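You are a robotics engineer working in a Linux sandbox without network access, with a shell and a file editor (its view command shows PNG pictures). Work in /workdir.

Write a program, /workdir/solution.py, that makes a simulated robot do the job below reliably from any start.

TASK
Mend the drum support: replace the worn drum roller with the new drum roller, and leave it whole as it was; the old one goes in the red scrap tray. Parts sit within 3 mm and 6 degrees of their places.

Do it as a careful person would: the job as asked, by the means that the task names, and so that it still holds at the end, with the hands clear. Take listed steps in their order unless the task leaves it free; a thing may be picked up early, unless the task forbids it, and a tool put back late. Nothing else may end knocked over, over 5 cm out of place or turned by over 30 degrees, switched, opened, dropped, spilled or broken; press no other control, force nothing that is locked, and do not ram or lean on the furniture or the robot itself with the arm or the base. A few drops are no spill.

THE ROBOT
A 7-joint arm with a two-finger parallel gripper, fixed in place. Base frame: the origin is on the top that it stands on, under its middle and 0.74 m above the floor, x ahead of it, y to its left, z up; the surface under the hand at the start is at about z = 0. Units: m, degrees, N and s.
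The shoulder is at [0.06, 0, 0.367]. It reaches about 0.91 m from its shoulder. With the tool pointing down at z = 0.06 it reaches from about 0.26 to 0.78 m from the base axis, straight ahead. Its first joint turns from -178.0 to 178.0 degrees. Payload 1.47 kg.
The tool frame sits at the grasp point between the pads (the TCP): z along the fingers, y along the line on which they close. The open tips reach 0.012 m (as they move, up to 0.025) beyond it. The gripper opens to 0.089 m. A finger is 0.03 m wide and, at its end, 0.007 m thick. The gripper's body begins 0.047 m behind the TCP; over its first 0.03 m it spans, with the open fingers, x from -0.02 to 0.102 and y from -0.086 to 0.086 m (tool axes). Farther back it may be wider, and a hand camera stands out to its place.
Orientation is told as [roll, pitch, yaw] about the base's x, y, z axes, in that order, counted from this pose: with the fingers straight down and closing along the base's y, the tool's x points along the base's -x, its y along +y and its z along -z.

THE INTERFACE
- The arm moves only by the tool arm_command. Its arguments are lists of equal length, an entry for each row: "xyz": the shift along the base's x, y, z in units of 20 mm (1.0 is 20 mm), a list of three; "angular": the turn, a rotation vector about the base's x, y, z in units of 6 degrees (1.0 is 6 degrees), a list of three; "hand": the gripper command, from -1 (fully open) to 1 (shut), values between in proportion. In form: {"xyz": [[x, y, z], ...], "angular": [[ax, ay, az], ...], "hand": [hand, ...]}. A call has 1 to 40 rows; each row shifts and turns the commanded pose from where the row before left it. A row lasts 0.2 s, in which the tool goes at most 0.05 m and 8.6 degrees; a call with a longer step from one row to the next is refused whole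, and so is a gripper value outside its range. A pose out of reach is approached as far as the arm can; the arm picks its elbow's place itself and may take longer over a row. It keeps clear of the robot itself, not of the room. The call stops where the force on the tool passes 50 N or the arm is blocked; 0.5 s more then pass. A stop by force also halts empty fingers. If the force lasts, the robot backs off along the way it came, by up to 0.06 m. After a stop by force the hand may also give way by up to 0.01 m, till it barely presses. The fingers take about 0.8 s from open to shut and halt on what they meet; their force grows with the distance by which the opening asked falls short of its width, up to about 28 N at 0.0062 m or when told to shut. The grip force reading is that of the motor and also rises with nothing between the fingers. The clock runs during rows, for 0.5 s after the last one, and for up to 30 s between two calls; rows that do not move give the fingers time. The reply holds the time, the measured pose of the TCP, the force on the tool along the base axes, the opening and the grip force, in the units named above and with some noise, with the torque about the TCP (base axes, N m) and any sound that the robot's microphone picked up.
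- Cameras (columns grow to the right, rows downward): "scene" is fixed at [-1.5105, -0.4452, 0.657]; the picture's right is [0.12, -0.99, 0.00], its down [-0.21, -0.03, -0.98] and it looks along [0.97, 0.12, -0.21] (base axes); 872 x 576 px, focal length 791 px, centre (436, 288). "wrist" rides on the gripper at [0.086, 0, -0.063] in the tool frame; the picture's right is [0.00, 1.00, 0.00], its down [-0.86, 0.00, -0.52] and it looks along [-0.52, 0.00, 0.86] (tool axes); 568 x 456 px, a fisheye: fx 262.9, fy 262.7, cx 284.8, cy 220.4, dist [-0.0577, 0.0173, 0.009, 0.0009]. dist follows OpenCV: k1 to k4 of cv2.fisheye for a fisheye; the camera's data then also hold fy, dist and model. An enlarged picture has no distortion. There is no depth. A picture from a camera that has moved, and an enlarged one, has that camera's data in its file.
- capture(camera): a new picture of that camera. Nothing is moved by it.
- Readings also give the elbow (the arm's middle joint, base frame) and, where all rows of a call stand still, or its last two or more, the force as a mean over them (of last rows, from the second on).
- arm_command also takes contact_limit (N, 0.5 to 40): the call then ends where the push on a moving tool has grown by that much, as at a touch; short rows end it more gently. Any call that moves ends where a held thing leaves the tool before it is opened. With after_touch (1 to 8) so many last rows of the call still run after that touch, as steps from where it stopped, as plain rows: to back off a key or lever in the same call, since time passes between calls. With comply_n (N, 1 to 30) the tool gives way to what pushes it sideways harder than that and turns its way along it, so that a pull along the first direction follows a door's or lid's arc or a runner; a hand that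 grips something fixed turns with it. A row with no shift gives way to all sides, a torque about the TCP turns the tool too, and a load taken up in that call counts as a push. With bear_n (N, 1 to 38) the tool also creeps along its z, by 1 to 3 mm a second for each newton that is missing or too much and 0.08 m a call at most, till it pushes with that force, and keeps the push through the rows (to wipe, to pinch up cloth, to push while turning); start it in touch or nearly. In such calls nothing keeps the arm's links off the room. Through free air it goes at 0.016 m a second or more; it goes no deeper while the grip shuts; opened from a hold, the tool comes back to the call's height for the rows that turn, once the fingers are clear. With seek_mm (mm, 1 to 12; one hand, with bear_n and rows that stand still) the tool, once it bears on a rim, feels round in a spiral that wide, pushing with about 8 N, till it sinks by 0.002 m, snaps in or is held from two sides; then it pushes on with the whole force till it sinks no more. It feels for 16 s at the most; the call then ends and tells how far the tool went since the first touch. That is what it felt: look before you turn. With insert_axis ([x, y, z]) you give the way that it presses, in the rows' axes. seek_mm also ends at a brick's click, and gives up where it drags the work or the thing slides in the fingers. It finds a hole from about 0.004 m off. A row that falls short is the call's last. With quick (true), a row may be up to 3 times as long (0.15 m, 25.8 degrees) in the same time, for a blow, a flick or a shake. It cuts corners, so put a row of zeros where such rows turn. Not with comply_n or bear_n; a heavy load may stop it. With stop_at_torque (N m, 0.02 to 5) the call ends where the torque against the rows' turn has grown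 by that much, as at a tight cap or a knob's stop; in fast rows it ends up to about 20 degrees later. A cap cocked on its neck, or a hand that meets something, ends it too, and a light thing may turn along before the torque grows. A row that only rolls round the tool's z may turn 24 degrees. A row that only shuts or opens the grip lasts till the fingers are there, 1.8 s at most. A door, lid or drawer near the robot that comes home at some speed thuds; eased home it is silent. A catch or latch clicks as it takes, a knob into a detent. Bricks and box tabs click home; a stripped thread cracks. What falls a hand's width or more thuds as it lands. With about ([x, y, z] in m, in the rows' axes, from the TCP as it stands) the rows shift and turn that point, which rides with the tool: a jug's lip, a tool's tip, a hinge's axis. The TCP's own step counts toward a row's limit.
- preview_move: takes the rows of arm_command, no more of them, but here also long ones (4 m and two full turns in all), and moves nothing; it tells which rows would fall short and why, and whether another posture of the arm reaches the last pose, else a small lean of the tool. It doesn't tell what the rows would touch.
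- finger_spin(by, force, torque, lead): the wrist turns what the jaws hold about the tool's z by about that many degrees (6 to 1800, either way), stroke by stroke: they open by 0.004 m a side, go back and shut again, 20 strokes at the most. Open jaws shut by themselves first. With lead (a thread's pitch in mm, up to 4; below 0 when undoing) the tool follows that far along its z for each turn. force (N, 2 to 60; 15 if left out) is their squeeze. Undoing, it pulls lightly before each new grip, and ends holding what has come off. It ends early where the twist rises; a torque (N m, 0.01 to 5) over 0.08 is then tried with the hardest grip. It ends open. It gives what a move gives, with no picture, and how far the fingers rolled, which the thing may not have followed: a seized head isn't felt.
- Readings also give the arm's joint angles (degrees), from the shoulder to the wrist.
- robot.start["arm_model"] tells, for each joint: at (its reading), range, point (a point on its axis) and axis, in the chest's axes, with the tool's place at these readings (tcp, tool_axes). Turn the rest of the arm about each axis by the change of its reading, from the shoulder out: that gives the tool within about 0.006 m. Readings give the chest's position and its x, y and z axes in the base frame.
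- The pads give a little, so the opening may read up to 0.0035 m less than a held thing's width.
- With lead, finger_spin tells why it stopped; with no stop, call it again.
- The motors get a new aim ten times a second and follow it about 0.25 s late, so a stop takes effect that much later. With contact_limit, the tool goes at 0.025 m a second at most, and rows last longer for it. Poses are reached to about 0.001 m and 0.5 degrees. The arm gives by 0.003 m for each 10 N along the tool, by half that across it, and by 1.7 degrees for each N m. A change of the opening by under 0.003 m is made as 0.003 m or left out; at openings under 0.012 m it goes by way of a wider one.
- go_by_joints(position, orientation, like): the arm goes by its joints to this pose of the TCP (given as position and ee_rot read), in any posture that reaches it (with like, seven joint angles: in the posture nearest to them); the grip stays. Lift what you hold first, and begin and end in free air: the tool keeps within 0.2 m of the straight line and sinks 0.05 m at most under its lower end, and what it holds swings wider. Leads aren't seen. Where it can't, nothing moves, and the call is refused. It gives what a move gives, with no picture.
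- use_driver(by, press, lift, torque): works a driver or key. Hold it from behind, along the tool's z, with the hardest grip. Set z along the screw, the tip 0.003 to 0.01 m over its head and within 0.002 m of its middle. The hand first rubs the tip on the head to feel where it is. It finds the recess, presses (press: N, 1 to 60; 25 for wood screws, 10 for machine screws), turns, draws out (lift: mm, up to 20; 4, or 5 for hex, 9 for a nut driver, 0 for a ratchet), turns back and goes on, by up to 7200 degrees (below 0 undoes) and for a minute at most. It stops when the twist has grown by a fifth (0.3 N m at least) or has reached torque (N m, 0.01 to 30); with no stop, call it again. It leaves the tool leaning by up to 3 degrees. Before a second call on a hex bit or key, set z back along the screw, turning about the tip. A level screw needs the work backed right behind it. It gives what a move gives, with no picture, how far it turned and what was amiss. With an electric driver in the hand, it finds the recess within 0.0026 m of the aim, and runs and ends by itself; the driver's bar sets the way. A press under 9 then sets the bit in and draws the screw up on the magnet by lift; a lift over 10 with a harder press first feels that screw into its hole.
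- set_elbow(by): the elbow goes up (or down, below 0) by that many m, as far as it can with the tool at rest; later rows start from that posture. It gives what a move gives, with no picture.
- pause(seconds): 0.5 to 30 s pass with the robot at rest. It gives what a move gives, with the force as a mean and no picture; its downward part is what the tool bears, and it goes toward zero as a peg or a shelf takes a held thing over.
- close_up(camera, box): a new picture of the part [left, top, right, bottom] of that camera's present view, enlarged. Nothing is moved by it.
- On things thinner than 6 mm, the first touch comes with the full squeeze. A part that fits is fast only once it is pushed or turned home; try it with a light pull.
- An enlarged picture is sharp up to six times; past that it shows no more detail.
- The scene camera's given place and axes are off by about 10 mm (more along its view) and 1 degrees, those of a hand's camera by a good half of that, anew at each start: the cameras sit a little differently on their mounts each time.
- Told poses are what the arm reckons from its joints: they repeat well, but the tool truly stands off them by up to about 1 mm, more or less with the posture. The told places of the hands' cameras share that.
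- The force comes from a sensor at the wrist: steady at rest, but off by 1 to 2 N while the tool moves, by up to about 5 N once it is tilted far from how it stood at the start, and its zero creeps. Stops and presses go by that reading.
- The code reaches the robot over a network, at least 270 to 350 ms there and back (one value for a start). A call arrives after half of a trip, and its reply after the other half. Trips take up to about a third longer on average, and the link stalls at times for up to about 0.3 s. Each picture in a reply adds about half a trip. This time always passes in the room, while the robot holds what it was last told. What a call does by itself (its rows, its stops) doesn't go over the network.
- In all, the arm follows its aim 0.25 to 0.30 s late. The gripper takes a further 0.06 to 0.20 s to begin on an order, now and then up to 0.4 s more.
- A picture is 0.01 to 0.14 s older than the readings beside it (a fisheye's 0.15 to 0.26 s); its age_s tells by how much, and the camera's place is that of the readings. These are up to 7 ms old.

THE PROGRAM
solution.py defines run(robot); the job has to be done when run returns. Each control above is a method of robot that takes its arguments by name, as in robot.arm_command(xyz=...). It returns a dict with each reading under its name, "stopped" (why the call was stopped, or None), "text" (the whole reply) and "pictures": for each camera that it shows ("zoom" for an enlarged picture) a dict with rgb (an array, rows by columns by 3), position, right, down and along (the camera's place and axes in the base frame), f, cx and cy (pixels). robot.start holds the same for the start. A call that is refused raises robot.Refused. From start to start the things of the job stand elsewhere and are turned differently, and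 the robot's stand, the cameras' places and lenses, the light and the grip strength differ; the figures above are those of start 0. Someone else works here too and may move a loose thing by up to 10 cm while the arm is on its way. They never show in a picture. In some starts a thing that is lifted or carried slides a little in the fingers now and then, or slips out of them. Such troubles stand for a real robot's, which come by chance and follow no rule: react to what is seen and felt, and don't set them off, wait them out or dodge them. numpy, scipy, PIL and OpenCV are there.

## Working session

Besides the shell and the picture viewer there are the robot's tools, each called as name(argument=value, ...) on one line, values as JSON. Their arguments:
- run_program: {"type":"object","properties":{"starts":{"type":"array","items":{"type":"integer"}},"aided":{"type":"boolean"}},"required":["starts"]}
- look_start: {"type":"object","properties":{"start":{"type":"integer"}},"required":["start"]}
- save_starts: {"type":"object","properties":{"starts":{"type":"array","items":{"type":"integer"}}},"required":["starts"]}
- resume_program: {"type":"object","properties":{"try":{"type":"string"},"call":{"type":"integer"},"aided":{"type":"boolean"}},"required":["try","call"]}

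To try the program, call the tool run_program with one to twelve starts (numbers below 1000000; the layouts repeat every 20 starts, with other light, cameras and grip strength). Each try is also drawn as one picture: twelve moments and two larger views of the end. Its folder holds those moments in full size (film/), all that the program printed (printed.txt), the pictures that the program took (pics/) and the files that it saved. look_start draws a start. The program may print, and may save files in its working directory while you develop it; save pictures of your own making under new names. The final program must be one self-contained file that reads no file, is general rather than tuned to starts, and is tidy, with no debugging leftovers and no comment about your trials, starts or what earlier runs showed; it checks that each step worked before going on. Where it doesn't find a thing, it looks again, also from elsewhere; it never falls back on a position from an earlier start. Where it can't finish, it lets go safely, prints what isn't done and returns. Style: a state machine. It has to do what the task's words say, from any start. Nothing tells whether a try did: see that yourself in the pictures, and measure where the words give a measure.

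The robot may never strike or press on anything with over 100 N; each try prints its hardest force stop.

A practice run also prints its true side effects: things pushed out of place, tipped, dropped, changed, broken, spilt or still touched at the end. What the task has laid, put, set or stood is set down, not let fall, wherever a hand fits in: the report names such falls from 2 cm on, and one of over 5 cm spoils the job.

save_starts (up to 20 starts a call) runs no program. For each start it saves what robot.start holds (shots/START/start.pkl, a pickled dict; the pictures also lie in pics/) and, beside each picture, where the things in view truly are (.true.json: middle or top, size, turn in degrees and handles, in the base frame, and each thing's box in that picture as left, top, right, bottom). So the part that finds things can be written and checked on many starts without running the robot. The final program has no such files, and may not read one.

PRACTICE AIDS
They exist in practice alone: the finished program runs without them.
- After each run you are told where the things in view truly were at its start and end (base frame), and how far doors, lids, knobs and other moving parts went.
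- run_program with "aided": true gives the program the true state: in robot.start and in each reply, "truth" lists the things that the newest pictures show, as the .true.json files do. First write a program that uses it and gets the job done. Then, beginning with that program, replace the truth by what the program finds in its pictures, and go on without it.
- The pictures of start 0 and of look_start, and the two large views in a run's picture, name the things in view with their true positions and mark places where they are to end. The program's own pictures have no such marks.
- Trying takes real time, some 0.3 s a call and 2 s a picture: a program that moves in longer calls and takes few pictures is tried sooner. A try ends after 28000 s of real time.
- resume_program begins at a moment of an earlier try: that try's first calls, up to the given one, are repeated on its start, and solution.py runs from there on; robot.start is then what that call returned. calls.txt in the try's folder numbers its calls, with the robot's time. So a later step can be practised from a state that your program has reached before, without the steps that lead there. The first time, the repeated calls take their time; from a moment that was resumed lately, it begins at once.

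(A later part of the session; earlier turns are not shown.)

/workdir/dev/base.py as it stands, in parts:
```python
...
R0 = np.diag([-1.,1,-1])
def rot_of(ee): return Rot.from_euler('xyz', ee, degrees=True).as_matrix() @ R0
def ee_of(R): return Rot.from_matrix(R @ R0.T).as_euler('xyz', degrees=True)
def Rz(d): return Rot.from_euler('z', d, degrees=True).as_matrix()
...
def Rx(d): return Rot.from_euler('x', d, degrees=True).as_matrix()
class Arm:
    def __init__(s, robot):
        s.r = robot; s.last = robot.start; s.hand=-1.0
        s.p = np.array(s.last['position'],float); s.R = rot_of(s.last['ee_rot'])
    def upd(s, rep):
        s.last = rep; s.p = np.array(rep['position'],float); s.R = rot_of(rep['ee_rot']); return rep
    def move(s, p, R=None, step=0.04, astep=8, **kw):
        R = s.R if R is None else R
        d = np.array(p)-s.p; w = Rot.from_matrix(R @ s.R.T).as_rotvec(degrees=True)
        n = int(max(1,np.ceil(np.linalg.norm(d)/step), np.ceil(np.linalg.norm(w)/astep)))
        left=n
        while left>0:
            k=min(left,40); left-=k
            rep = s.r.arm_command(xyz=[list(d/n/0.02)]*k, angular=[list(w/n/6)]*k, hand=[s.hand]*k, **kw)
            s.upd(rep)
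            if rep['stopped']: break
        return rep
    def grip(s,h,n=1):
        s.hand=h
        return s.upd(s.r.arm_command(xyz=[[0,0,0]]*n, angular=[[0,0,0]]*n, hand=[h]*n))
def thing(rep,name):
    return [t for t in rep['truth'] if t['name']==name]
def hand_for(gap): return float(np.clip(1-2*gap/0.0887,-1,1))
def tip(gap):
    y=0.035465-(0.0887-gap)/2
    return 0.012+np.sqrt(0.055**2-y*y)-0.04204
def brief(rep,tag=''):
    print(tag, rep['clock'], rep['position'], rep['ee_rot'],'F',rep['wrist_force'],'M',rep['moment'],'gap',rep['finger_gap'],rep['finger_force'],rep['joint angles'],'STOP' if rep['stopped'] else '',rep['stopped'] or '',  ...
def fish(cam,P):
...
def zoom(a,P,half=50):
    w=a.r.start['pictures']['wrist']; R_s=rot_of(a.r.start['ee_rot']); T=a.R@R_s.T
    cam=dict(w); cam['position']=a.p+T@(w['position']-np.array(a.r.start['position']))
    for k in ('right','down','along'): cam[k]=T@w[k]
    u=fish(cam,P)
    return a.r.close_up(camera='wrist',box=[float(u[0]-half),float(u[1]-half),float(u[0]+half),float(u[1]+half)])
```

View /tmp/a.png

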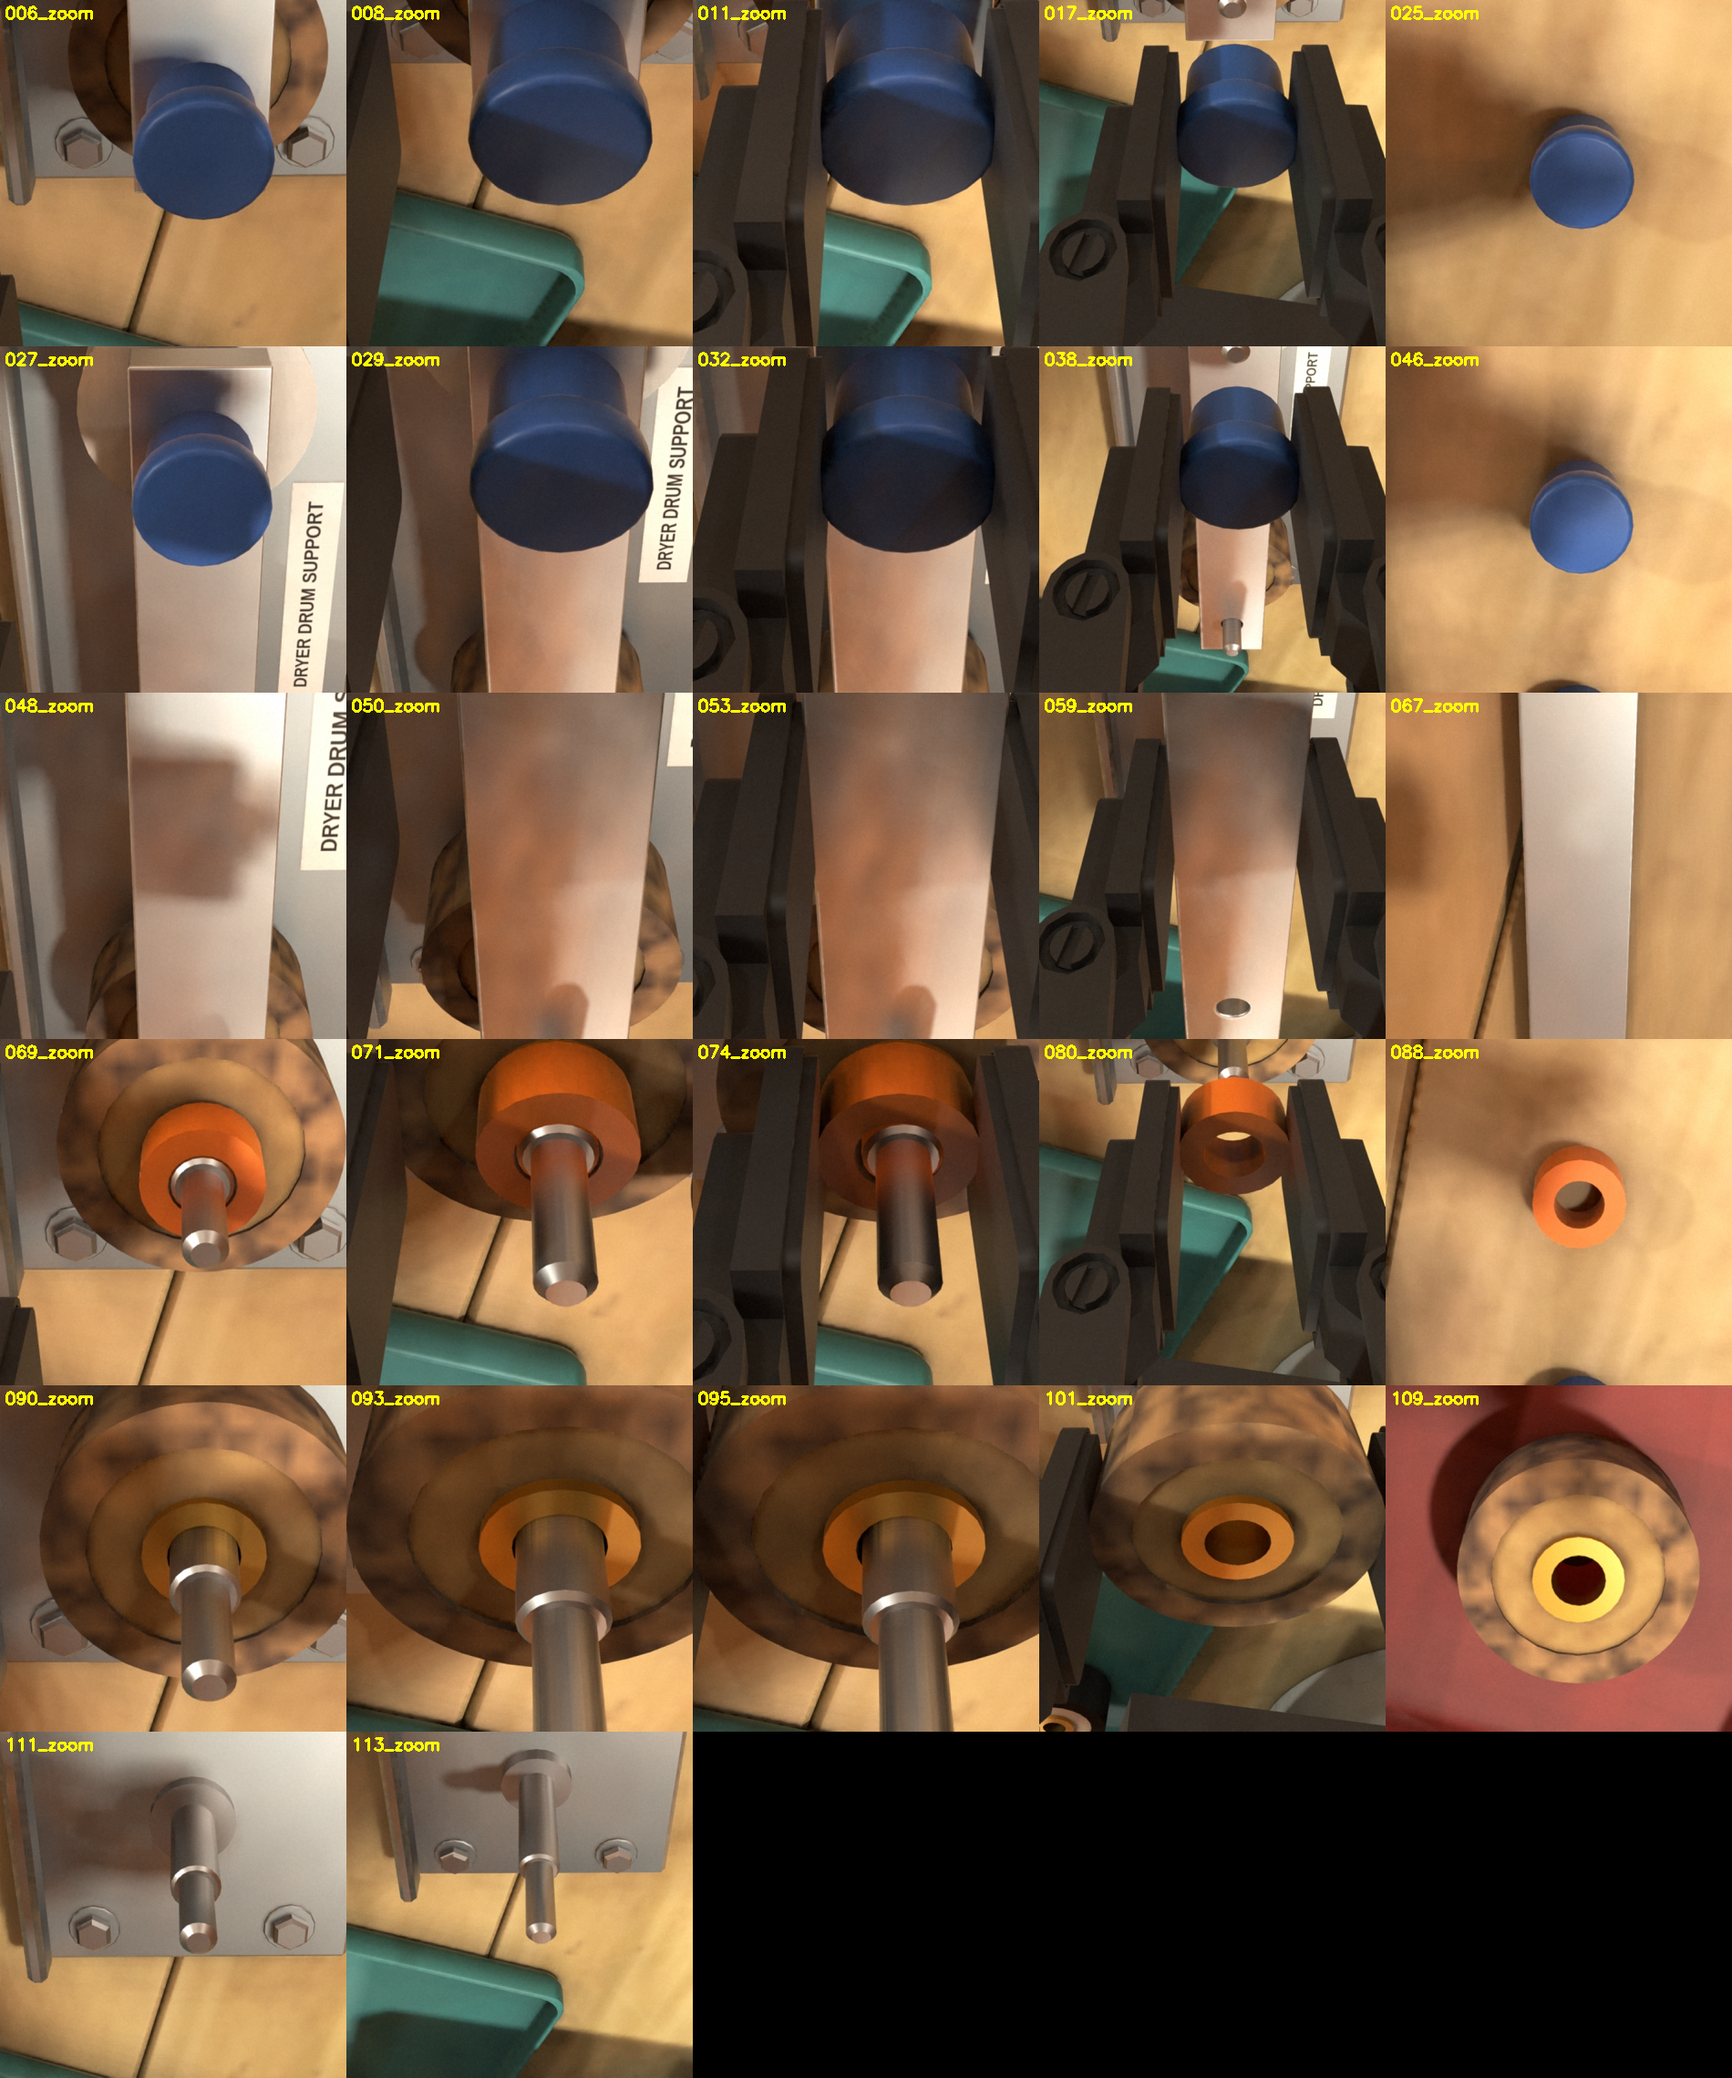

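```bash
cd /workdir; cat dev/base.py > solution.py; cat >> solution.py <<'EOF'
def run(robot):
    a=Arm(robot); s=robot.start
    A=np.array([0.282,0.215]); B=np.array([0.427,0.254])
    ex=(B-A)/np.linalg.norm(B-A); ey=np.array([-ex[1],ex[0]]); M=(A+B)/2
    yaw=np.degrees(np.arctan2(ex[1],ex[0]))
    R=Rz(yaw+180)@R0
    a.move([*M,0.33])
    az=np.degrees(np.arctan2(M[1],M[0]-0.06))
    a.upd(robot.go_by_joints(position=[*M,0.30],orientation=list(ee_of(R)),like=[az,0,0,110,0,70,0]))
    cmd=np.array([*M,0.30])
    def step(d,n=1,still=0,tag='',**kw):
        nonlocal cmd
        d=np.array(d,float); cmd=cmd+d
        rep=a.upd(robot.arm_command(xyz=[list(d/n/0.02)]*n+[[0,0,0]]*still,angular=[[0,0,0]]*(n+still),hand=[a.hand]*(n+still),**kw))
        print(tag,np.round(d*1000,2),'t',rep['clock'],'err',np.round((a.p-cmd)*1000,1),np.round(Rot.from_matrix(a.R@R.T).as_rotvec(degrees=True),1),rep['wrist_force'],rep['joint angles'])
    step([0,0,0]); step([0,0,-0.15],5)
    for i in range(3): step([0,0,0])
    for i in range(6): step([0.0003,0,0])
    for i in range(6): step([-0.0003,0,0])
    for i in range(5): step([0,0.0005,0])
    for i in range(5): step([0,-0.0005,0])
    for i in range(8): step([0,0,-0.002])
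    for i in range(3):
        step([0,0,0.02],4); step([0,0,-0.02],4)
    for i in range(3):
        step([0,0,0.02],4,3); step([0,0,-0.02],10,3)
    # push the bracket's end sideways
    a.hand=1
    P=B+0.045*ey*-1+0.0*ex
    brief(a.move([*(M-0.045*ey),0.15],R)); brief(a.move([*(M-0.045*ey),0.06+0.018],R))
    for lim in (5,5,5,5):
        brief(a.move([*(M-0.0*ey),0.078],R,step=0.002,contact_limit=lim),'push')
        print(thing(robot.capture(camera='wrist'),'support bracket'))
    brief(a.move([*(M-0.06*ey),0.078],R)); brief(a.move([*(M-0.06*ey),0.2],R))
EOF
```

```text
(no output)
```

run_program(starts=[0], aided=true)

```text
start 0: the program ran to its end; ended at 84 s after 61 calls; force stops 0; side effects: none; picture: runs/005_start0/film.png
truly, at the start (base frame, m): support bracket middle [0.355, 0.234, 0.037], turned 15.0 degrees; new drum roller middle [0.01, 0.243, 0.016], turned -6.0 degrees; idler pulley middle [0.427, 0.254, 0.028], turned 15.0 degrees; keeper bar middle [0.355, 0.234, 0.057], turned 15.0 degrees; axle cap middle [0.282, 0.215, 0.073], turned 15.0 degrees; axle cap middle [0.427, 0.254, 0.073], turned 15.0 degrees; worn drum roller middle [0.282, 0.215, 0.028], turned 15.0 degrees; red scrap tray top [0.639, 0.261, 0.004], turned -2.0 degrees; drum support leaflet middle [0.344, 0.57, 0.133], turned 0.0 degrees
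truly, at the end (base frame, m): support bracket middle [0.355, 0.234, 0.037], turned 15.0 degrees; new drum roller middle [0.01, 0.243, 0.016], turned -6.0 degrees; idler pulley middle [0.427, 0.254, 0.028], turned 15.0 degrees; keeper bar middle [0.354, 0.235, 0.057], turned 15.0 degrees; axle cap middle [0.282, 0.215, 0.073], turned 15.0 degrees; axle cap middle [0.427, 0.254, 0.073], turned 15.0 degrees; worn drum roller middle [0.282, 0.215, 0.028], turned 15.0 degrees; scrap tray middle [0.639, 0.261, 0.015], turned -2.0 degrees; spares tray middle [0.066, 0.297, 0.007], turned -6.0 degrees; red tape gun middle [0.454, 0.185, -0.181], turned 0.0 degrees; drum support leaflet middle [0.344, 0.57, 0.133], turned 0.0 degrees
truly, parts that move: brown mailing carton back wall turns from 90 (shut) to 0 (open) degrees: 178 at the start, 178 to 178 on the way, 178 at the end; brown mailing carton back top flap turns from 90 (shut) to 0 (open) degrees: 0 at the start, 0 to 0 on the way, 0 at the end; brown mailing carton back bottom flap turns from 90 (shut) to 0 (open) degrees: 0 at the start, 0 to 0 on the way, 0 at the end
s much as was asked; the commanded pose now lies on the row's line, as far along as the tool got ["stopped in row 12: the force on the tool changed by as much as was asked; the commanded pose now lies on the row's line, as far along as the tool got"]
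[{'name': 'support bracket', 'centre': [0.355, 0.234, 0.037], 'size': [0.25, 0.1, 0.074], 'yaw': 15.0, 'tilt': 0, 'foot_top_z': [0.0, 0.074]}]
push 77.1 [0.3616, 0.2088, 0.0779] [0.2, 0.2, -165.0] F [0.5, -0.7, 0.2] M [-0.03, 0.02, 0.0] gap 0.0 22.6 [36.6, 15.3, -1.6, 149.9, 0.5, 14.7, 19.6] STOP stopped in row 3: the force on the tool changed by as much as was asked; the commanded pose now lies on the row's line, as far along as the tool got ["stopped in row 3: the force on the tool changed by as much as was asked; the commanded pose now lies on the row's line, as far along as the tool got"]
[{'name': 'support bracket', 'centre': [0.355, 0.234, 0.037], 'size': [0.25, 0.1, 0.074], 'yaw': 15.0, 'tilt': 0, 'foot_top_z': [0.0, 0.074]}]
push 79.0 [0.3616, 0.2089, 0.0779] [0.4, 0.1, -165.3] F [0.3, -0.4, 0.3] M [-0.06, 0.01, 0.0] gap 0.0 22.7 [36.8, 15.3, -1.8, 149.8, 0.3, 14.9, 20.1] STOP stopped in row 3: the force on the tool changed by as much as was asked; the commanded pose now lies on the row's line, as far along as the tool got ["stopped in row 3: the force on the tool changed by as much as was asked; the commanded pose now lies on the row's line, as far along as the tool got"]
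[{'name': 'support bracket', 'centre': [0.355, 0.234, 0.037], 'size': [0.25, 0.1, 0.074], 'yaw': 15.0, 'tilt': 0, 'foot_top_z': [0.0, 0.074]}]
push 80.9 [0.3617, 0.2088, 0.0779] [-0.1, 0.2, -164.8] F [0.0, -0.8, 0.6] M [-0.01, -0.04, 0.0] gap 0.0 22.2 [35.8, 15.3, -0.9, 150.0, 1.1, 14.5, 18.6] STOP stopped in row 3: the force on the tool changed by as much as was asked; the commanded pose now lies on the row's line, as far along as the tool got ["stopped in row 3: the force on the tool changed by as much as was asked; the commanded pose now lies on the row's line, as far along as the tool got"]
[{'name': 'support bracket', 'centre': [0.355, 0.234, 0.037], 'size': [0.25, 0.1, 0.074], 'yaw': 15.0, 'tilt': 0, 'foot_top_z': [0.0, 0.074]}]
 82.3 [0.3698, 0.1771, 0.0779] [-0.2, -0.3, -165.1] F [0.0, 0.6, 0.5] M [-0.11, 0.01, 0.0] gap 0.0 22.5 [31.1, 14.2, -1.1, 151.6, 2.1, 14.4, 13.2]   []
 84.0 [0.3701, 0.176, 0.2005] [0.0, 0.2, -164.7] F [0.5, 0.3, 0.9] M [-0.04, 0.06, -0.01] gap 0.0 22.6 [31.1, -9.4, -1.5, 150.4, -0.5, 38.8, 14.6]   []
```

```bash
cd /workdir; cut -c1-230 runs/005_start0/printed.txt
```

```text
 [0. 0. 0.] t 7.0 err [0.1 0.  0.2] [-0.  -0.2  0.1] [-0.1, 0.0, 0.3] [36.2, -16.2, 2.3, 138.3, 0.6, 57.8, 22.9]
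 [   0.    0. -150.] t 8.8 err [-0.2  0.6  0.4] [-0.1 -0.1  0.1] [0.4, 0.5, 0.1] [35.2, 2.4, 3.4, 148.2, -0.6, 29.3, 23.9]
 [0. 0. 0.] t 9.8 err [-0.5  0.3 -0.1] [-0.  -0.2  0.1] [0.0, 0.5, -0.4] [35.2, 2.4, 3.4, 148.4, -0.6, 29.1, 23.9]
 [0. 0. 0.] t 10.9 err [-0.5  0.3 -0.1] [-0.  -0.2  0.1] [0.0, 0.4, -0.1] [35.2, 2.4, 3.4, 148.4, -0.6, 29.1, 23.9]
 [0. 0. 0.] t 11.9 err [-0.5  0.3 -0.1] [-0.  -0.2  0.1] [0.0, 0.5, 0.1] [35.2, 2.4, 3.4, 148.4, -0.6, 29.1, 23.9]
 [0.3 0.  0. ] t 12.9 err [ 0.3  0.3 -0.1] [-0.  -0.2  0.1] [0.1, 0.2, -0.1] [35.2, 2.6, 3.4, 148.2, -0.6, 29.1, 23.9]
 [0.3 0.  0. ] t 13.9 err [-0.2  0.3 -0.2] [-0.  -0.2  0.1] [0.1, 0.0, -0.2] [35.2, 2.6, 3.4, 148.2, -0.6, 29.1, 23.9]
 [0.3 0.  0. ] t 14.9 err [-0.4  0.3 -0.2] [-0.  -0.2  0.1] [0.0, 0.3, 0.0] [35.2, 2.6, 3.4, 148.2, -0.6, 29.1, 23.9]
 [0.3 0.  0. ] t 15.9 err [-0.7  0.3 -0.2] [-0.  -0.2  0.1] [-0.1, 0.2, 0.1] [35.2, 2.6, 3.4, 148.2, -0.6, 29.1, 23.9]
 [0.3 0.  0. ] t 17.0 err [ 0.1 -0.3 -0.3] [-0.  -0.2  0.1] [-0.1, -0.2, -0.1] [35.1, 2.6, 3.3, 148.1, -0.6, 29.1, 23.7]
 [0.3 0.  0. ] t 18.0 err [-0.2 -0.3 -0.3] [-0.  -0.2  0.1] [0.1, -0.1, -0.2] [35.1, 2.6, 3.3, 148.1, -0.6, 29.1, 23.7]
 [-0.3  0.   0. ] t 19.0 err [ 0.1 -0.3 -0.3] [-0.  -0.2  0.1] [-0.1, 0.0, -0.2] [35.1, 2.6, 3.3, 148.1, -0.6, 29.1, 23.7]
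 [-0.3  0.   0. ] t 20.0 err [ 0.4 -0.3 -0.3] [-0.  -0.2  0.1] [-0.2, 0.2, -0.1] [35.1, 2.6, 3.3, 148.1, -0.6, 29.1, 23.7]
 [-0.3  0.   0. ] t 21.0 err [-0.5 -0.2 -0.4] [-0.  -0.2  0.1] [-0.2, 0.0, -0.1] [35.1, 2.5, 3.3, 148.3, -0.6, 29.1, 23.8]
 [-0.3  0.   0. ] t 22.1 err [-0.1 -0.2 -0.3] [-0.  -0.2  0.1] [-0.2, 0.1, -0.1] [35.1, 2.5, 3.3, 148.3, -0.6, 29.1, 23.8]
 [-0.3  0.   0. ] t 23.1 err [ 0.2 -0.2 -0.3] [-0.  -0.2  0.1] [-0.2, 0.2, 0.0] [35.1, 2.5, 3.3, 148.3, -0.6, 29.1, 23.8]
 [-0.3  0.   0. ] t 24.1 err [ 0.5 -0.2 -0.3] [-0.  -0.2  0.1] [-0.1, 0.2, -0.3] [35.1, 2.5, 3.3, 148.3, -0.6, 29.1, 23.8]
 [0.  0.5 0. ] t 25.1 err [-0.6 -0.1 -0.5] [-0.  -0.2  0.1] [0.0, 0.3, 0.0] [35.2, 2.4, 3.4, 148.4, -0.6, 29.1, 24.0]
 [0.  0.5 0. ] t 26.1 err [-0.5 -0.6 -0.4] [-0.  -0.2  0.1] [-0.1, 0.4, 0.0] [35.2, 2.5, 3.4, 148.3, -0.6, 29.1, 24.0]
 [0.  0.5 0. ] t 27.1 err [ 0.3  0.2 -0.1] [-0.  -0.2  0.1] [0.2, 0.1, 0.2] [35.2, 2.7, 3.5, 148.0, -0.6, 29.1, 24.0]
 [0.  0.5 0. ] t 28.1 err [ 0.3 -0.4 -0.2] [-0.  -0.2  0.1] [0.3, 0.1, 0.2] [35.2, 2.7, 3.5, 148.1, -0.6, 29.1, 24.0]
 [0.  0.5 0. ] t 29.1 err [ 0.3  0.3 -0.3] [-0.  -0.2  0.1] [0.0, 0.2, 0.3] [35.3, 2.8, 3.5, 147.9, -0.7, 29.2, 24.2]
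 [ 0.  -0.5  0. ] t 30.2 err [ 0.3  0.7 -0.3] [-0.  -0.2  0.1] [-0.4, 0.3, 0.2] [35.3, 2.8, 3.5, 148.0, -0.6, 29.2, 24.2]
 [ 0.  -0.5  0. ] t 31.2 err [ 0.4  0.2 -0.3] [-0.  -0.2  0.1] [-0.1, 0.4, 0.1] [35.2, 2.7, 3.5, 148.1, -0.6, 29.1, 24.0]
 [ 0.  -0.5  0. ] t 32.2 err [ 0.4  0.8 -0.3] [-0.  -0.2  0.1] [0.0, 0.1, 0.1] [35.2, 2.7, 3.5, 148.1, -0.6, 29.1, 24.0]
 [ 0.  -0.5  0. ] t 33.2 err [ 0.5 -0.2 -0.5] [-0.  -0.2  0.1] [-0.1, 0.1, 0.0] [35.1, 2.6, 3.4, 148.2, -0.6, 29.1, 23.9]
 [ 0.  -0.5  0. ] t 34.3 err [ 0.5  0.4 -0.5] [-0.  -0.2  0.1] [0.0, 0.3, 0.3] [35.1, 2.6, 3.4, 148.2, -0.6, 29.1, 23.9]
 [ 0.  0. -2.] t 35.3 err [0.3 0.5 0.4] [-0.  -0.2  0.1] [-0.1, -0.2, 0.0] [35.1, 2.8, 3.4, 148.3, -0.6, 28.8, 23.9]
 [ 0.  0. -2.] t 36.3 err [0.1 0.3 0. ] [-0.  -0.2  0.1] [0.0, 0.3, 0.3] [35.1, 3.2, 3.4, 148.3, -0.7, 28.4, 24.0]
 [ 0.  0. -2.] t 37.3 err [0.  0.4 0. ] [-0.  -0.2  0.1] [0.0, 0.2, 0.2] [35.1, 3.6, 3.4, 148.3, -0.8, 28.0, 24.0]
 [ 0.  0. -2.] t 38.4 err [0.2 0.2 0.2] [-0.  -0.2  0.1] [-0.1, 0.1, 0.0] [35.1, 3.9, 3.4, 148.4, -0.8, 27.6, 24.0]
 [ 0.  0. -2.] t 39.4 err [ 0.2  0.2 -0.2] [-0.  -0.2  0.1] [-0.1, 0.1, -0.1] [35.1, 4.3, 3.4, 148.4, -0.9, 27.2, 24.1]
 [ 0.  0. -2.] t 40.4 err [ 0.   0.1 -0.3] [-0.  -0.2  0.1] [-0.1, 0.2, -0.1] [35.1, 4.6, 3.4, 148.5, -0.9, 26.8, 24.1]
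 [ 0.  0. -2.] t 41.4 err [ 0.1  0.2 -0.3] [-0.  -0.2  0.1] [-0.4, 0.5, 0.2] [35.1, 5.0, 3.4, 148.5, -1.0, 26.4, 24.2]
 [ 0.  0. -2.] t 42.4 err [-0.4  0.  -0.6] [-0.1 -0.1  0.1] [-0.6, 0.1, 0.1] [35.1, 5.4, 3.4, 148.5, -1.1, 26.0, 24.2]
 [ 0.  0. 20.] t 44.0 err [-0.3  0.  -0.4] [-0.  -0.2  0.1] [0.0, 0.4, 0.3] [35.0, 1.7, 3.6, 148.3, -0.5, 29.8, 23.8]
 [  0.   0. -20.] t 45.6 err [-0.2 -0.1  0.1] [-0.1 -0.1  0.1] [-0.3, 0.4, 0.3] [34.9, 5.2, 3.6, 148.6, -1.1, 26.1, 24.2]
 [ 0.  0. 20.] t 47.2 err [0.3 0.  0.8] [-0.  -0.2  0.1] [-0.3, 0.1, 0.4] [34.8, 1.7, 3.8, 148.2, -0.5, 29.9, 23.8]
 [  0.   0. -20.] t 48.9 err [-0.3  0.  -0.2] [-0.1 -0.1  0.1] [-0.4, 0.3, 0.3] [34.7, 5.3, 3.8, 148.5, -1.1, 26.1, 24.3]
 [ 0.  0. 20.] t 50.5 err [ 0.1  0.2 -0.4] [-0.  -0.2  0.1] [-0.1, 0.2, 0.2] [34.6, 1.8, 4.0, 148.2, -0.5, 29.8, 23.8]
 [  0.   0. -20.] t 52.1 err [0.1 0.3 0.1] [-0.1 -0.1  0.1] [-0.2, 0.4, 0.5] [34.6, 5.4, 3.9, 148.5, -1.2, 26.1, 24.3]
 [ 0.  0. 20.] t 54.3 err [0.2 0.2 0. ] [-0.  -0.2  0.1] [0.1, 0.1, 0.0] [34.4, 1.8, 4.1, 148.2, -0.6, 29.9, 23.8]
 [  0.   0. -20.] t 57.7 err [-0.3  0.1 -0.3] [-0.  -0.2  0.1] [-0.1, 0.4, 0.1] [34.4, 5.3, 4.1, 148.6, -1.2, 26.0, 24.3]
 [ 0.  0. 20.] t 59.9 err [-0.4  0.1 -0.3] [-0.  -0.2  0.1] [0.3, 0.3, 0.2] [34.3, 1.7, 4.3, 148.3, -0.6, 29.8, 23.8]
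 [  0.   0. -20.] t 63.3 err [0. 0. 0.] [-0.  -0.2  0.1] [0.3, 0.3, 0.2] [34.2, 5.3, 4.2, 148.6, -1.2, 26.0, 24.3]
 [ 0.  0. 20.] t 65.5 err [ 0.1  0.1 -0.2] [-0.  -0.2  0.1] [-0.1, 0.1, 0.1] [34.1, 1.8, 4.4, 148.2, -0.6, 29.9, 23.8]
 [  0.   0. -20.] t 68.9 err [0.  0.2 0. ] [-0.  -0.2  0.1] [-0.3, 0.0, 0.3] [34.0, 5.3, 4.4, 148.5, -1.3, 26.0, 24.4]
 70.7 [0.3657, 0.1908, 0.1503] [-0.2, -0.4, -165.2] F [-0.2, 0.2, 0.4] M [-0.04, -0.02, -0.01] gap 0.0 22.7 [30.1, 0.0, 1.7, 151.1, 0.7, 29.2, 16.4]   []
 71.9 [0.3669, 0.1905, 0.0777] [0.1, 0.2, -164.9] F [-0.3, 0.3, 0.3] M [-0.04, -0.04, 0.01] gap 0.0 22.9 [33.9, 14.7, -1.7, 151.0, 1.2, 14.1, 15.9]   []
push 75.2 [0.3617, 0.2088, 0.0779] [0.1, 0.3, -164.8] F [0.5, -0.4, 0.6] M [-0.07, 0.03, 0.0] gap 0.0 22.7 [36.3, 15.3, -1.4, 150.0, 0.7, 14.5, 19.2] STOP stopped in row 12: the force on the tool changed by as much as was asked; t
[{'name': 'support bracket', 'centre': [0.355, 0.234, 0.037], 'size': [0.25, 0.1, 0.074], 'yaw': 15.0, 'tilt': 0, 'foot_top_z': [0.0, 0.074]}]
push 77.1 [0.3616, 0.2088, 0.0779] [0.2, 0.2, -165.0] F [0.5, -0.7, 0.2] M [-0.03, 0.02, 0.0] gap 0.0 22.6 [36.6, 15.3, -1.6, 149.9, 0.5, 14.7, 19.6] STOP stopped in row 3: the force on the tool changed by as much as was asked; th
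[{'name': 'support bracket', 'centre': [0.355, 0.234, 0.037], 'size': [0.25, 0.1, 0.074], 'yaw': 15.0, 'tilt': 0, 'foot_top_z': [0.0, 0.074]}]
push 79.0 [0.3616, 0.2089, 0.0779] [0.4, 0.1, -165.3] F [0.3, -0.4, 0.3] M [-0.06, 0.01, 0.0] gap 0.0 22.7 [36.8, 15.3, -1.8, 149.8, 0.3, 14.9, 20.1] STOP stopped in row 3: the force on the tool changed by as much as was asked; th
[{'name': 'support bracket', 'centre': [0.355, 0.234, 0.037], 'size': [0.25, 0.1, 0.074], 'yaw': 15.0, 'tilt': 0, 'foot_top_z': [0.0, 0.074]}]
push 80.9 [0.3617, 0.2088, 0.0779] [-0.1, 0.2, -164.8] F [0.0, -0.8, 0.6] M [-0.01, -0.04, 0.0] gap 0.0 22.2 [35.8, 15.3, -0.9, 150.0, 1.1, 14.5, 18.6] STOP stopped in row 3: the force on the tool changed by as much as was asked; 
[{'name': 'support bracket', 'centre': [0.355, 0.234, 0.037], 'size': [0.25, 0.1, 0.074], 'yaw': 15.0, 'tilt': 0, 'foot_top_z': [0.0, 0.074]}]
 82.3 [0.3698, 0.1771, 0.0779] [-0.2, -0.3, -165.1] F [0.0, 0.6, 0.5] M [-0.11, 0.01, 0.0] gap 0.0 22.5 [31.1, 14.2, -1.1, 151.6, 2.1, 14.4, 13.2]   []
 84.0 [0.3701, 0.176, 0.2005] [0.0, 0.2, -164.7] F [0.5, 0.3, 0.9] M [-0.04, 0.06, -0.01] gap 0.0 22.6 [31.1, -9.4, -1.5, 150.4, -0.5, 38.8, 14.6]   []
```

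```bash
cd /workdir; python3 - <<'EOF'
s=open('dev/base.py').read()
old=s[s.index('class Arm:'):s.index('def thing')]
new='''class Arm:
    def __init__(s, robot):
        s.r = robot; s.hand=hand_for(robot.start['finger_gap']); s.upd(robot.start); s.cp=s.p.copy(); s.cR=s.R.copy()
    def upd(s, rep):
        s.last = rep; s.p = np.array(rep['position'],float); s.R = rot_of(rep['ee_rot']); return rep
    def joints(s,p,R,like):
        rep=s.upd(s.r.go_by_joints(position=[float(v) for v in p],orientation=[float(v) for v in ee_of(R)],like=[float(v) for v in like])); s.cp=np.array(p,float); s.cR=R; return rep
    def move(s, p, R=None, step=0.04, astep=8, still=0, **kw):
        R = s.cR if R is None else R
        p=np.array(p,float); d = p-s.cp; w = Rot.from_matrix(R @ s.cR.T).as_rotvec(degrees=True)
        n = int(min(40-still,max(1,np.ceil(np.linalg.norm(d)/step), np.ceil(np.linalg.norm(w)/astep))))
        rep = s.upd(s.r.arm_command(xyz=[list(d/n/0.02)]*n+[[0,0,0]]*still, angular=[list(w/n/6)]*n+[[0,0,0]]*still, hand=[s.hand]*(n+still), **kw))
        if rep['stopped'] or 'bear_n' in kw or np.linalg.norm(s.p-p)>0.012:
            if 'contact_limit' in kw and np.linalg.norm(d)>0:
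                u=d/np.linalg.norm(d); s.cp=s.cp+u*((s.p-s.cp)@u)
            else: s.cp=s.p.copy()
            s.cR=R
        else: s.cp=p; s.cR=R
        return rep
    def grip(s,h,n=1):
        s.hand=h
        return s.upd(s.r.arm_command(xyz=[[0,0,0]]*n, angular=[[0,0,0]]*n, hand=[h]*n))
'''
s=s.replace(old,new).replace("rep['stopped'] or '', [l","[l")
open('dev/base.py','w').write(s)
EOF
cat dev/base.py > solution.py; cat >> solution.py <<'EOF'
def run(robot):
    a=Arm(robot)
    A=np.array([0.2821,0.2149]); B=np.array([0.427,0.2537])
    ex=(B-A)/np.linalg.norm(B-A); ey=np.array([-ex[1],ex[0]]); M=(A+B)/2
    yaw=np.degrees(np.arctan2(ex[1],ex[0]))
    R=Rz(yaw+180)@R0
    def pick(P,ztip,w,opening,tag,R=R):
        a.hand=hand_for(opening); z=ztip+tip(w)
        brief(a.move([*P,0.16],R),tag+' hover')
        zoom(a,[*P,ztip+0.01])
        brief(a.move([*P,z],R,step=0.02),tag+' down')
        brief(a.grip(1),tag+' grip')
        brief(a.move([*P,0.14],R,step=0.02),tag+' up')
        return z
    def fit(P,z,opening,tag,over,lim=8):
        brief(a.move([*P,a.cp[2]],R),tag+' over')
        brief(a.move([*P,z+over],R,step=0.02),tag+' near')
        zoom(a,[*P,0.08],80)
        brief(a.move([*P,z-0.004],R,step=0.003,contact_limit=lim),tag+' touch'); print('  left',a.p[2]-z)
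        zoom(a,[*P,0.06],80)
        if tag.startswith('cap'):
            for i in range(6): brief(a.move(a.cp-[0,0,0.0025],step=0.001,still=2),'press')
            brief(a.move([*P,a.p[2]+0.002]),'relax')
        brief(a.grip(hand_for(opening)),tag+' open')
        brief(a.move([*P,0.16],R),tag+' away')
    N=np.array([0.01,0.243])
    Rn=Rz(95+180)@R0
    print(robot.preview_move(xyz=[list((np.array([*N,0.16])-a.p)/0.02),[0,0,-6.4]],angular=[[0,0,80/6],[0,0,0]],hand=[-1,-1])['text'])
    brief(a.move([0.2,0.33,0.22],Rz(45+180)@R0))
    z=pick(N,0.010,0.058,0.08,'new',Rn); a.move([0.2,0.3,0.14],Rz(45+180)@R0); fit(A,z+0.012,0.08,'new',0.065)
    z=pick([0.4896,0.1572],0.002,0.024,0.045,'spacer'); fit(A,z+0.040,0.045,'spacer',0.04)
    z=pick([0.3232,0.3506],0.0015,0.028,0.05,'bar'); fit(M,z+0.052,0.05,'bar',0.028)
    z=pick([0.3545,0.1203],0.004,0.026,0.05,'cap'); fit(A,z+0.063,0.05,'capA',0.017,5)
    z=pick([0.4222,0.1381],0.004,0.026,0.05,'cap'); fit(B,z+0.063,0.05,'capB',0.017,5)
    a.hand=1
    brief(a.move([*(M-0.035*ey),0.15],R)); brief(a.move([*(M-0.035*ey),0.078],R))
    for i in range(7):
        brief(a.move([*(M-(0.024-0.001*i)*ey),0.078],R,step=0.002,still=2),'push')
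    brief(a.move([*(M-0.06*ey),0.078],R)); brief(a.move([*(M-0.06*ey),0.2],R))
EOF
```

```text
(no output)
```

resume_program(try="runs/004_start0", call=94, aided=true)

```text
start 0: the program ran to its end; ended at 276 s after 88 calls; force stops 0; side effects: none; picture: runs/006_start0/film.png
truly, at the start (base frame, m): support bracket middle [0.355, 0.234, 0.037], turned 15.0 degrees; new drum roller middle [0.01, 0.243, 0.016], turned -6.0 degrees; idler pulley middle [0.427, 0.254, 0.028], turned 15.0 degrees; keeper bar middle [0.355, 0.234, 0.057], turned 15.0 degrees; axle cap middle [0.282, 0.215, 0.073], turned 15.0 degrees; axle cap middle [0.427, 0.254, 0.073], turned 15.0 degrees; worn drum roller middle [0.282, 0.215, 0.028], turned 15.0 degrees; red scrap tray top [0.639, 0.261, 0.004], turned -2.0 degrees; drum support leaflet middle [0.344, 0.57, 0.133], turned 0.0 degrees
truly, at the end (base frame, m): support bracket middle [0.355, 0.234, 0.037], turned 15.0 degrees; new drum roller middle [0.282, 0.215, 0.028], turned -86.0 degrees; idler pulley middle [0.427, 0.254, 0.028], turned 15.0 degrees; keeper bar middle [0.355, 0.235, 0.057], turned 15.0 degrees; axle cap middle [0.282, 0.215, 0.074], turned 22.0 degrees; axle cap middle [0.427, 0.254, 0.073], turned 15.0 degrees; worn drum roller middle [0.639, 0.262, 0.016], turned 15.0 degrees; scrap tray middle [0.639, 0.261, 0.015], turned -2.0 degrees; spares tray middle [0.066, 0.297, 0.007], turned -6.0 degrees; red tape gun middle [0.454, 0.185, -0.181], turned 0.0 degrees; drum support leaflet middle [0.344, 0.57, 0.133], turned 0.0 degrees
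truly, parts that move: brown mailing carton back wall turns from 90 (shut) to 0 (open) degrees: 178 at the start, 178 to 178 on the way, 178 at the end; brown mailing carton back top flap turns from 90 (shut) to 0 (open) degrees: 0 at the start, 0 to 0 on the way, 0 at the end; brown mailing carton back bottom flap turns from 90 (shut) to 0 (open) degrees: 0 at the start, 0 to 0 on the way, 0 at the end; brown mailing carton front top flap turns from 90 (shut) to 0 (open) degrees: 0 at the start, 0 to 0 on the way, 0 at the end; brown mailing carton left wall turns from 90 (shut) to 0 (open) degrees: 2 at the start, 2 to 2 on the way, 2 at the end
force: [-7.53, -3.55, 24.59]']
relax 255.5 [0.4278, 0.2537, 0.0886] [-0.2, 0.2, -165.1] F [3.4, 4.4, -6.2] M [0.06, -0.1, 0.01] gap 0.0255 27.9 [9.9, 24.7, 22.5, 133.0, -21.7, 25.2, 35.3]  []
capB open 257.3 [0.4278, 0.2537, 0.0885] [-0.2, 0.2, -165.0] F [0.1, 0.2, 0.2] M [-0.02, 0.01, 0.0] gap 0.0499 0.1 [10.0, 24.8, 22.5, 133.0, -21.6, 25.3, 35.3]  ['mean force: [0.13, 0.37, 0.18]']
capB away 258.7 [0.4267, 0.2531, 0.1608] [-0.2, 0.3, -165.1] F [-0.4, 0.1, 0.0] M [-0.01, -0.05, 0.0] gap 0.0499 0.0 [4.7, 13.0, 29.5, 133.7, -10.9, 35.1, 27.6]  []
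 260.1 [0.3636, 0.1995, 0.1509] [-0.2, 0.2, -165.4] F [-0.3, 0.1, -0.1] M [-0.01, -0.05, 0.0] gap 0.0 21.5 [1.6, 0.1, 31.6, 151.1, 0.2, 28.5, 18.5]  []
 261.4 [0.3638, 0.1998, 0.0783] [-0.2, 0.1, -165.4] F [-0.4, 0.2, 0.7] M [-0.03, -0.05, 0.0] gap 0.0 21.1 [6.8, 16.5, 22.1, 149.8, -22.2, 15.9, 35.0]  []
push 263.9 [0.3609, 0.2107, 0.0785] [-0.2, 0.1, -165.4] F [0.0, -0.2, 0.2] M [0.03, 0.0, 0.0] gap 0.0 21.5 [8.5, 16.9, 22.2, 149.1, -22.4, 16.3, 36.8]  ['mean force: [-0.05, -0.15, 0.16]']
push 265.3 [0.3608, 0.2117, 0.0786] [-0.2, 0.1, -165.4] F [-0.3, -0.3, 0.1] M [0.04, -0.05, 0.0] gap 0.0 21.3 [8.7, 16.9, 22.2, 149.0, -22.4, 16.3, 36.9]  ['mean force: [-0.2, -0.23, 0.12]']
push 266.7 [0.3596, 0.2125, 0.0786] [-0.2, 0.1, -165.4] F [-0.1, 0.1, -0.1] M [-0.01, -0.02, 0.0] gap 0.0 21.4 [8.8, 16.9, 22.2, 149.1, -22.4, 16.3, 37.2]  ['mean force: [-0.1, 0.05, -0.09]']
push 268.2 [0.3594, 0.2136, 0.0785] [-0.2, 0.1, -165.4] F [-0.3, -0.2, 0.1] M [-0.03, -0.04, 0.0] gap 0.0 21.5 [9.0, 16.9, 22.2, 149.0, -22.4, 16.3, 37.3]  ['mean force: [-0.08, -0.21, 0.19]']
push 269.6 [0.3594, 0.2146, 0.0789] [-0.2, 0.1, -165.4] F [0.1, -0.1, 0.9] M [-0.04, -0.01, 0.0] gap 0.0 21.9 [9.1, 16.9, 22.2, 148.9, -22.4, 16.4, 37.4]  ['mean force: [0.05, -0.33, 0.83]']
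push 271.1 [0.3594, 0.2146, 0.0789] [-0.1, 0.1, -165.5] F [0.5, -2.2, 0.9] M [-0.07, -0.03, -0.01] gap 0.0 21.0 [9.2, 16.9, 22.1, 148.8, -22.5, 16.5, 37.6]  ['mean force: [0.6, -2.28, 0.72]']
push 272.5 [0.3594, 0.2146, 0.0789] [0.0, 0.0, -165.6] F [0.6, -4.4, 1.2] M [-0.05, -0.06, 0.01] gap 0.0 21.3 [9.3, 16.9, 22.1, 148.8, -22.5, 16.7, 37.7]  ['mean force: [0.87, -4.13, 1.18]']
 273.7 [0.369, 0.176, 0.0786] [-0.2, 0.1, -165.2] F [0.1, -0.3, -0.4] M [0.03, 0.01, 0.0] gap 0.0 21.2 [3.4, 15.3, 21.8, 151.5, -21.5, 15.1, 30.5]  []
 275.5 [0.369, 0.1767, 0.2005] [-0.1, 0.1, -165.2] F [0.1, -0.2, -0.2] M [0.02, 0.02, 0.0] gap 0.0 21.1 [-1.8, -11.1, 32.2, 150.4, 9.5, 39.3, 7.8]  []
```

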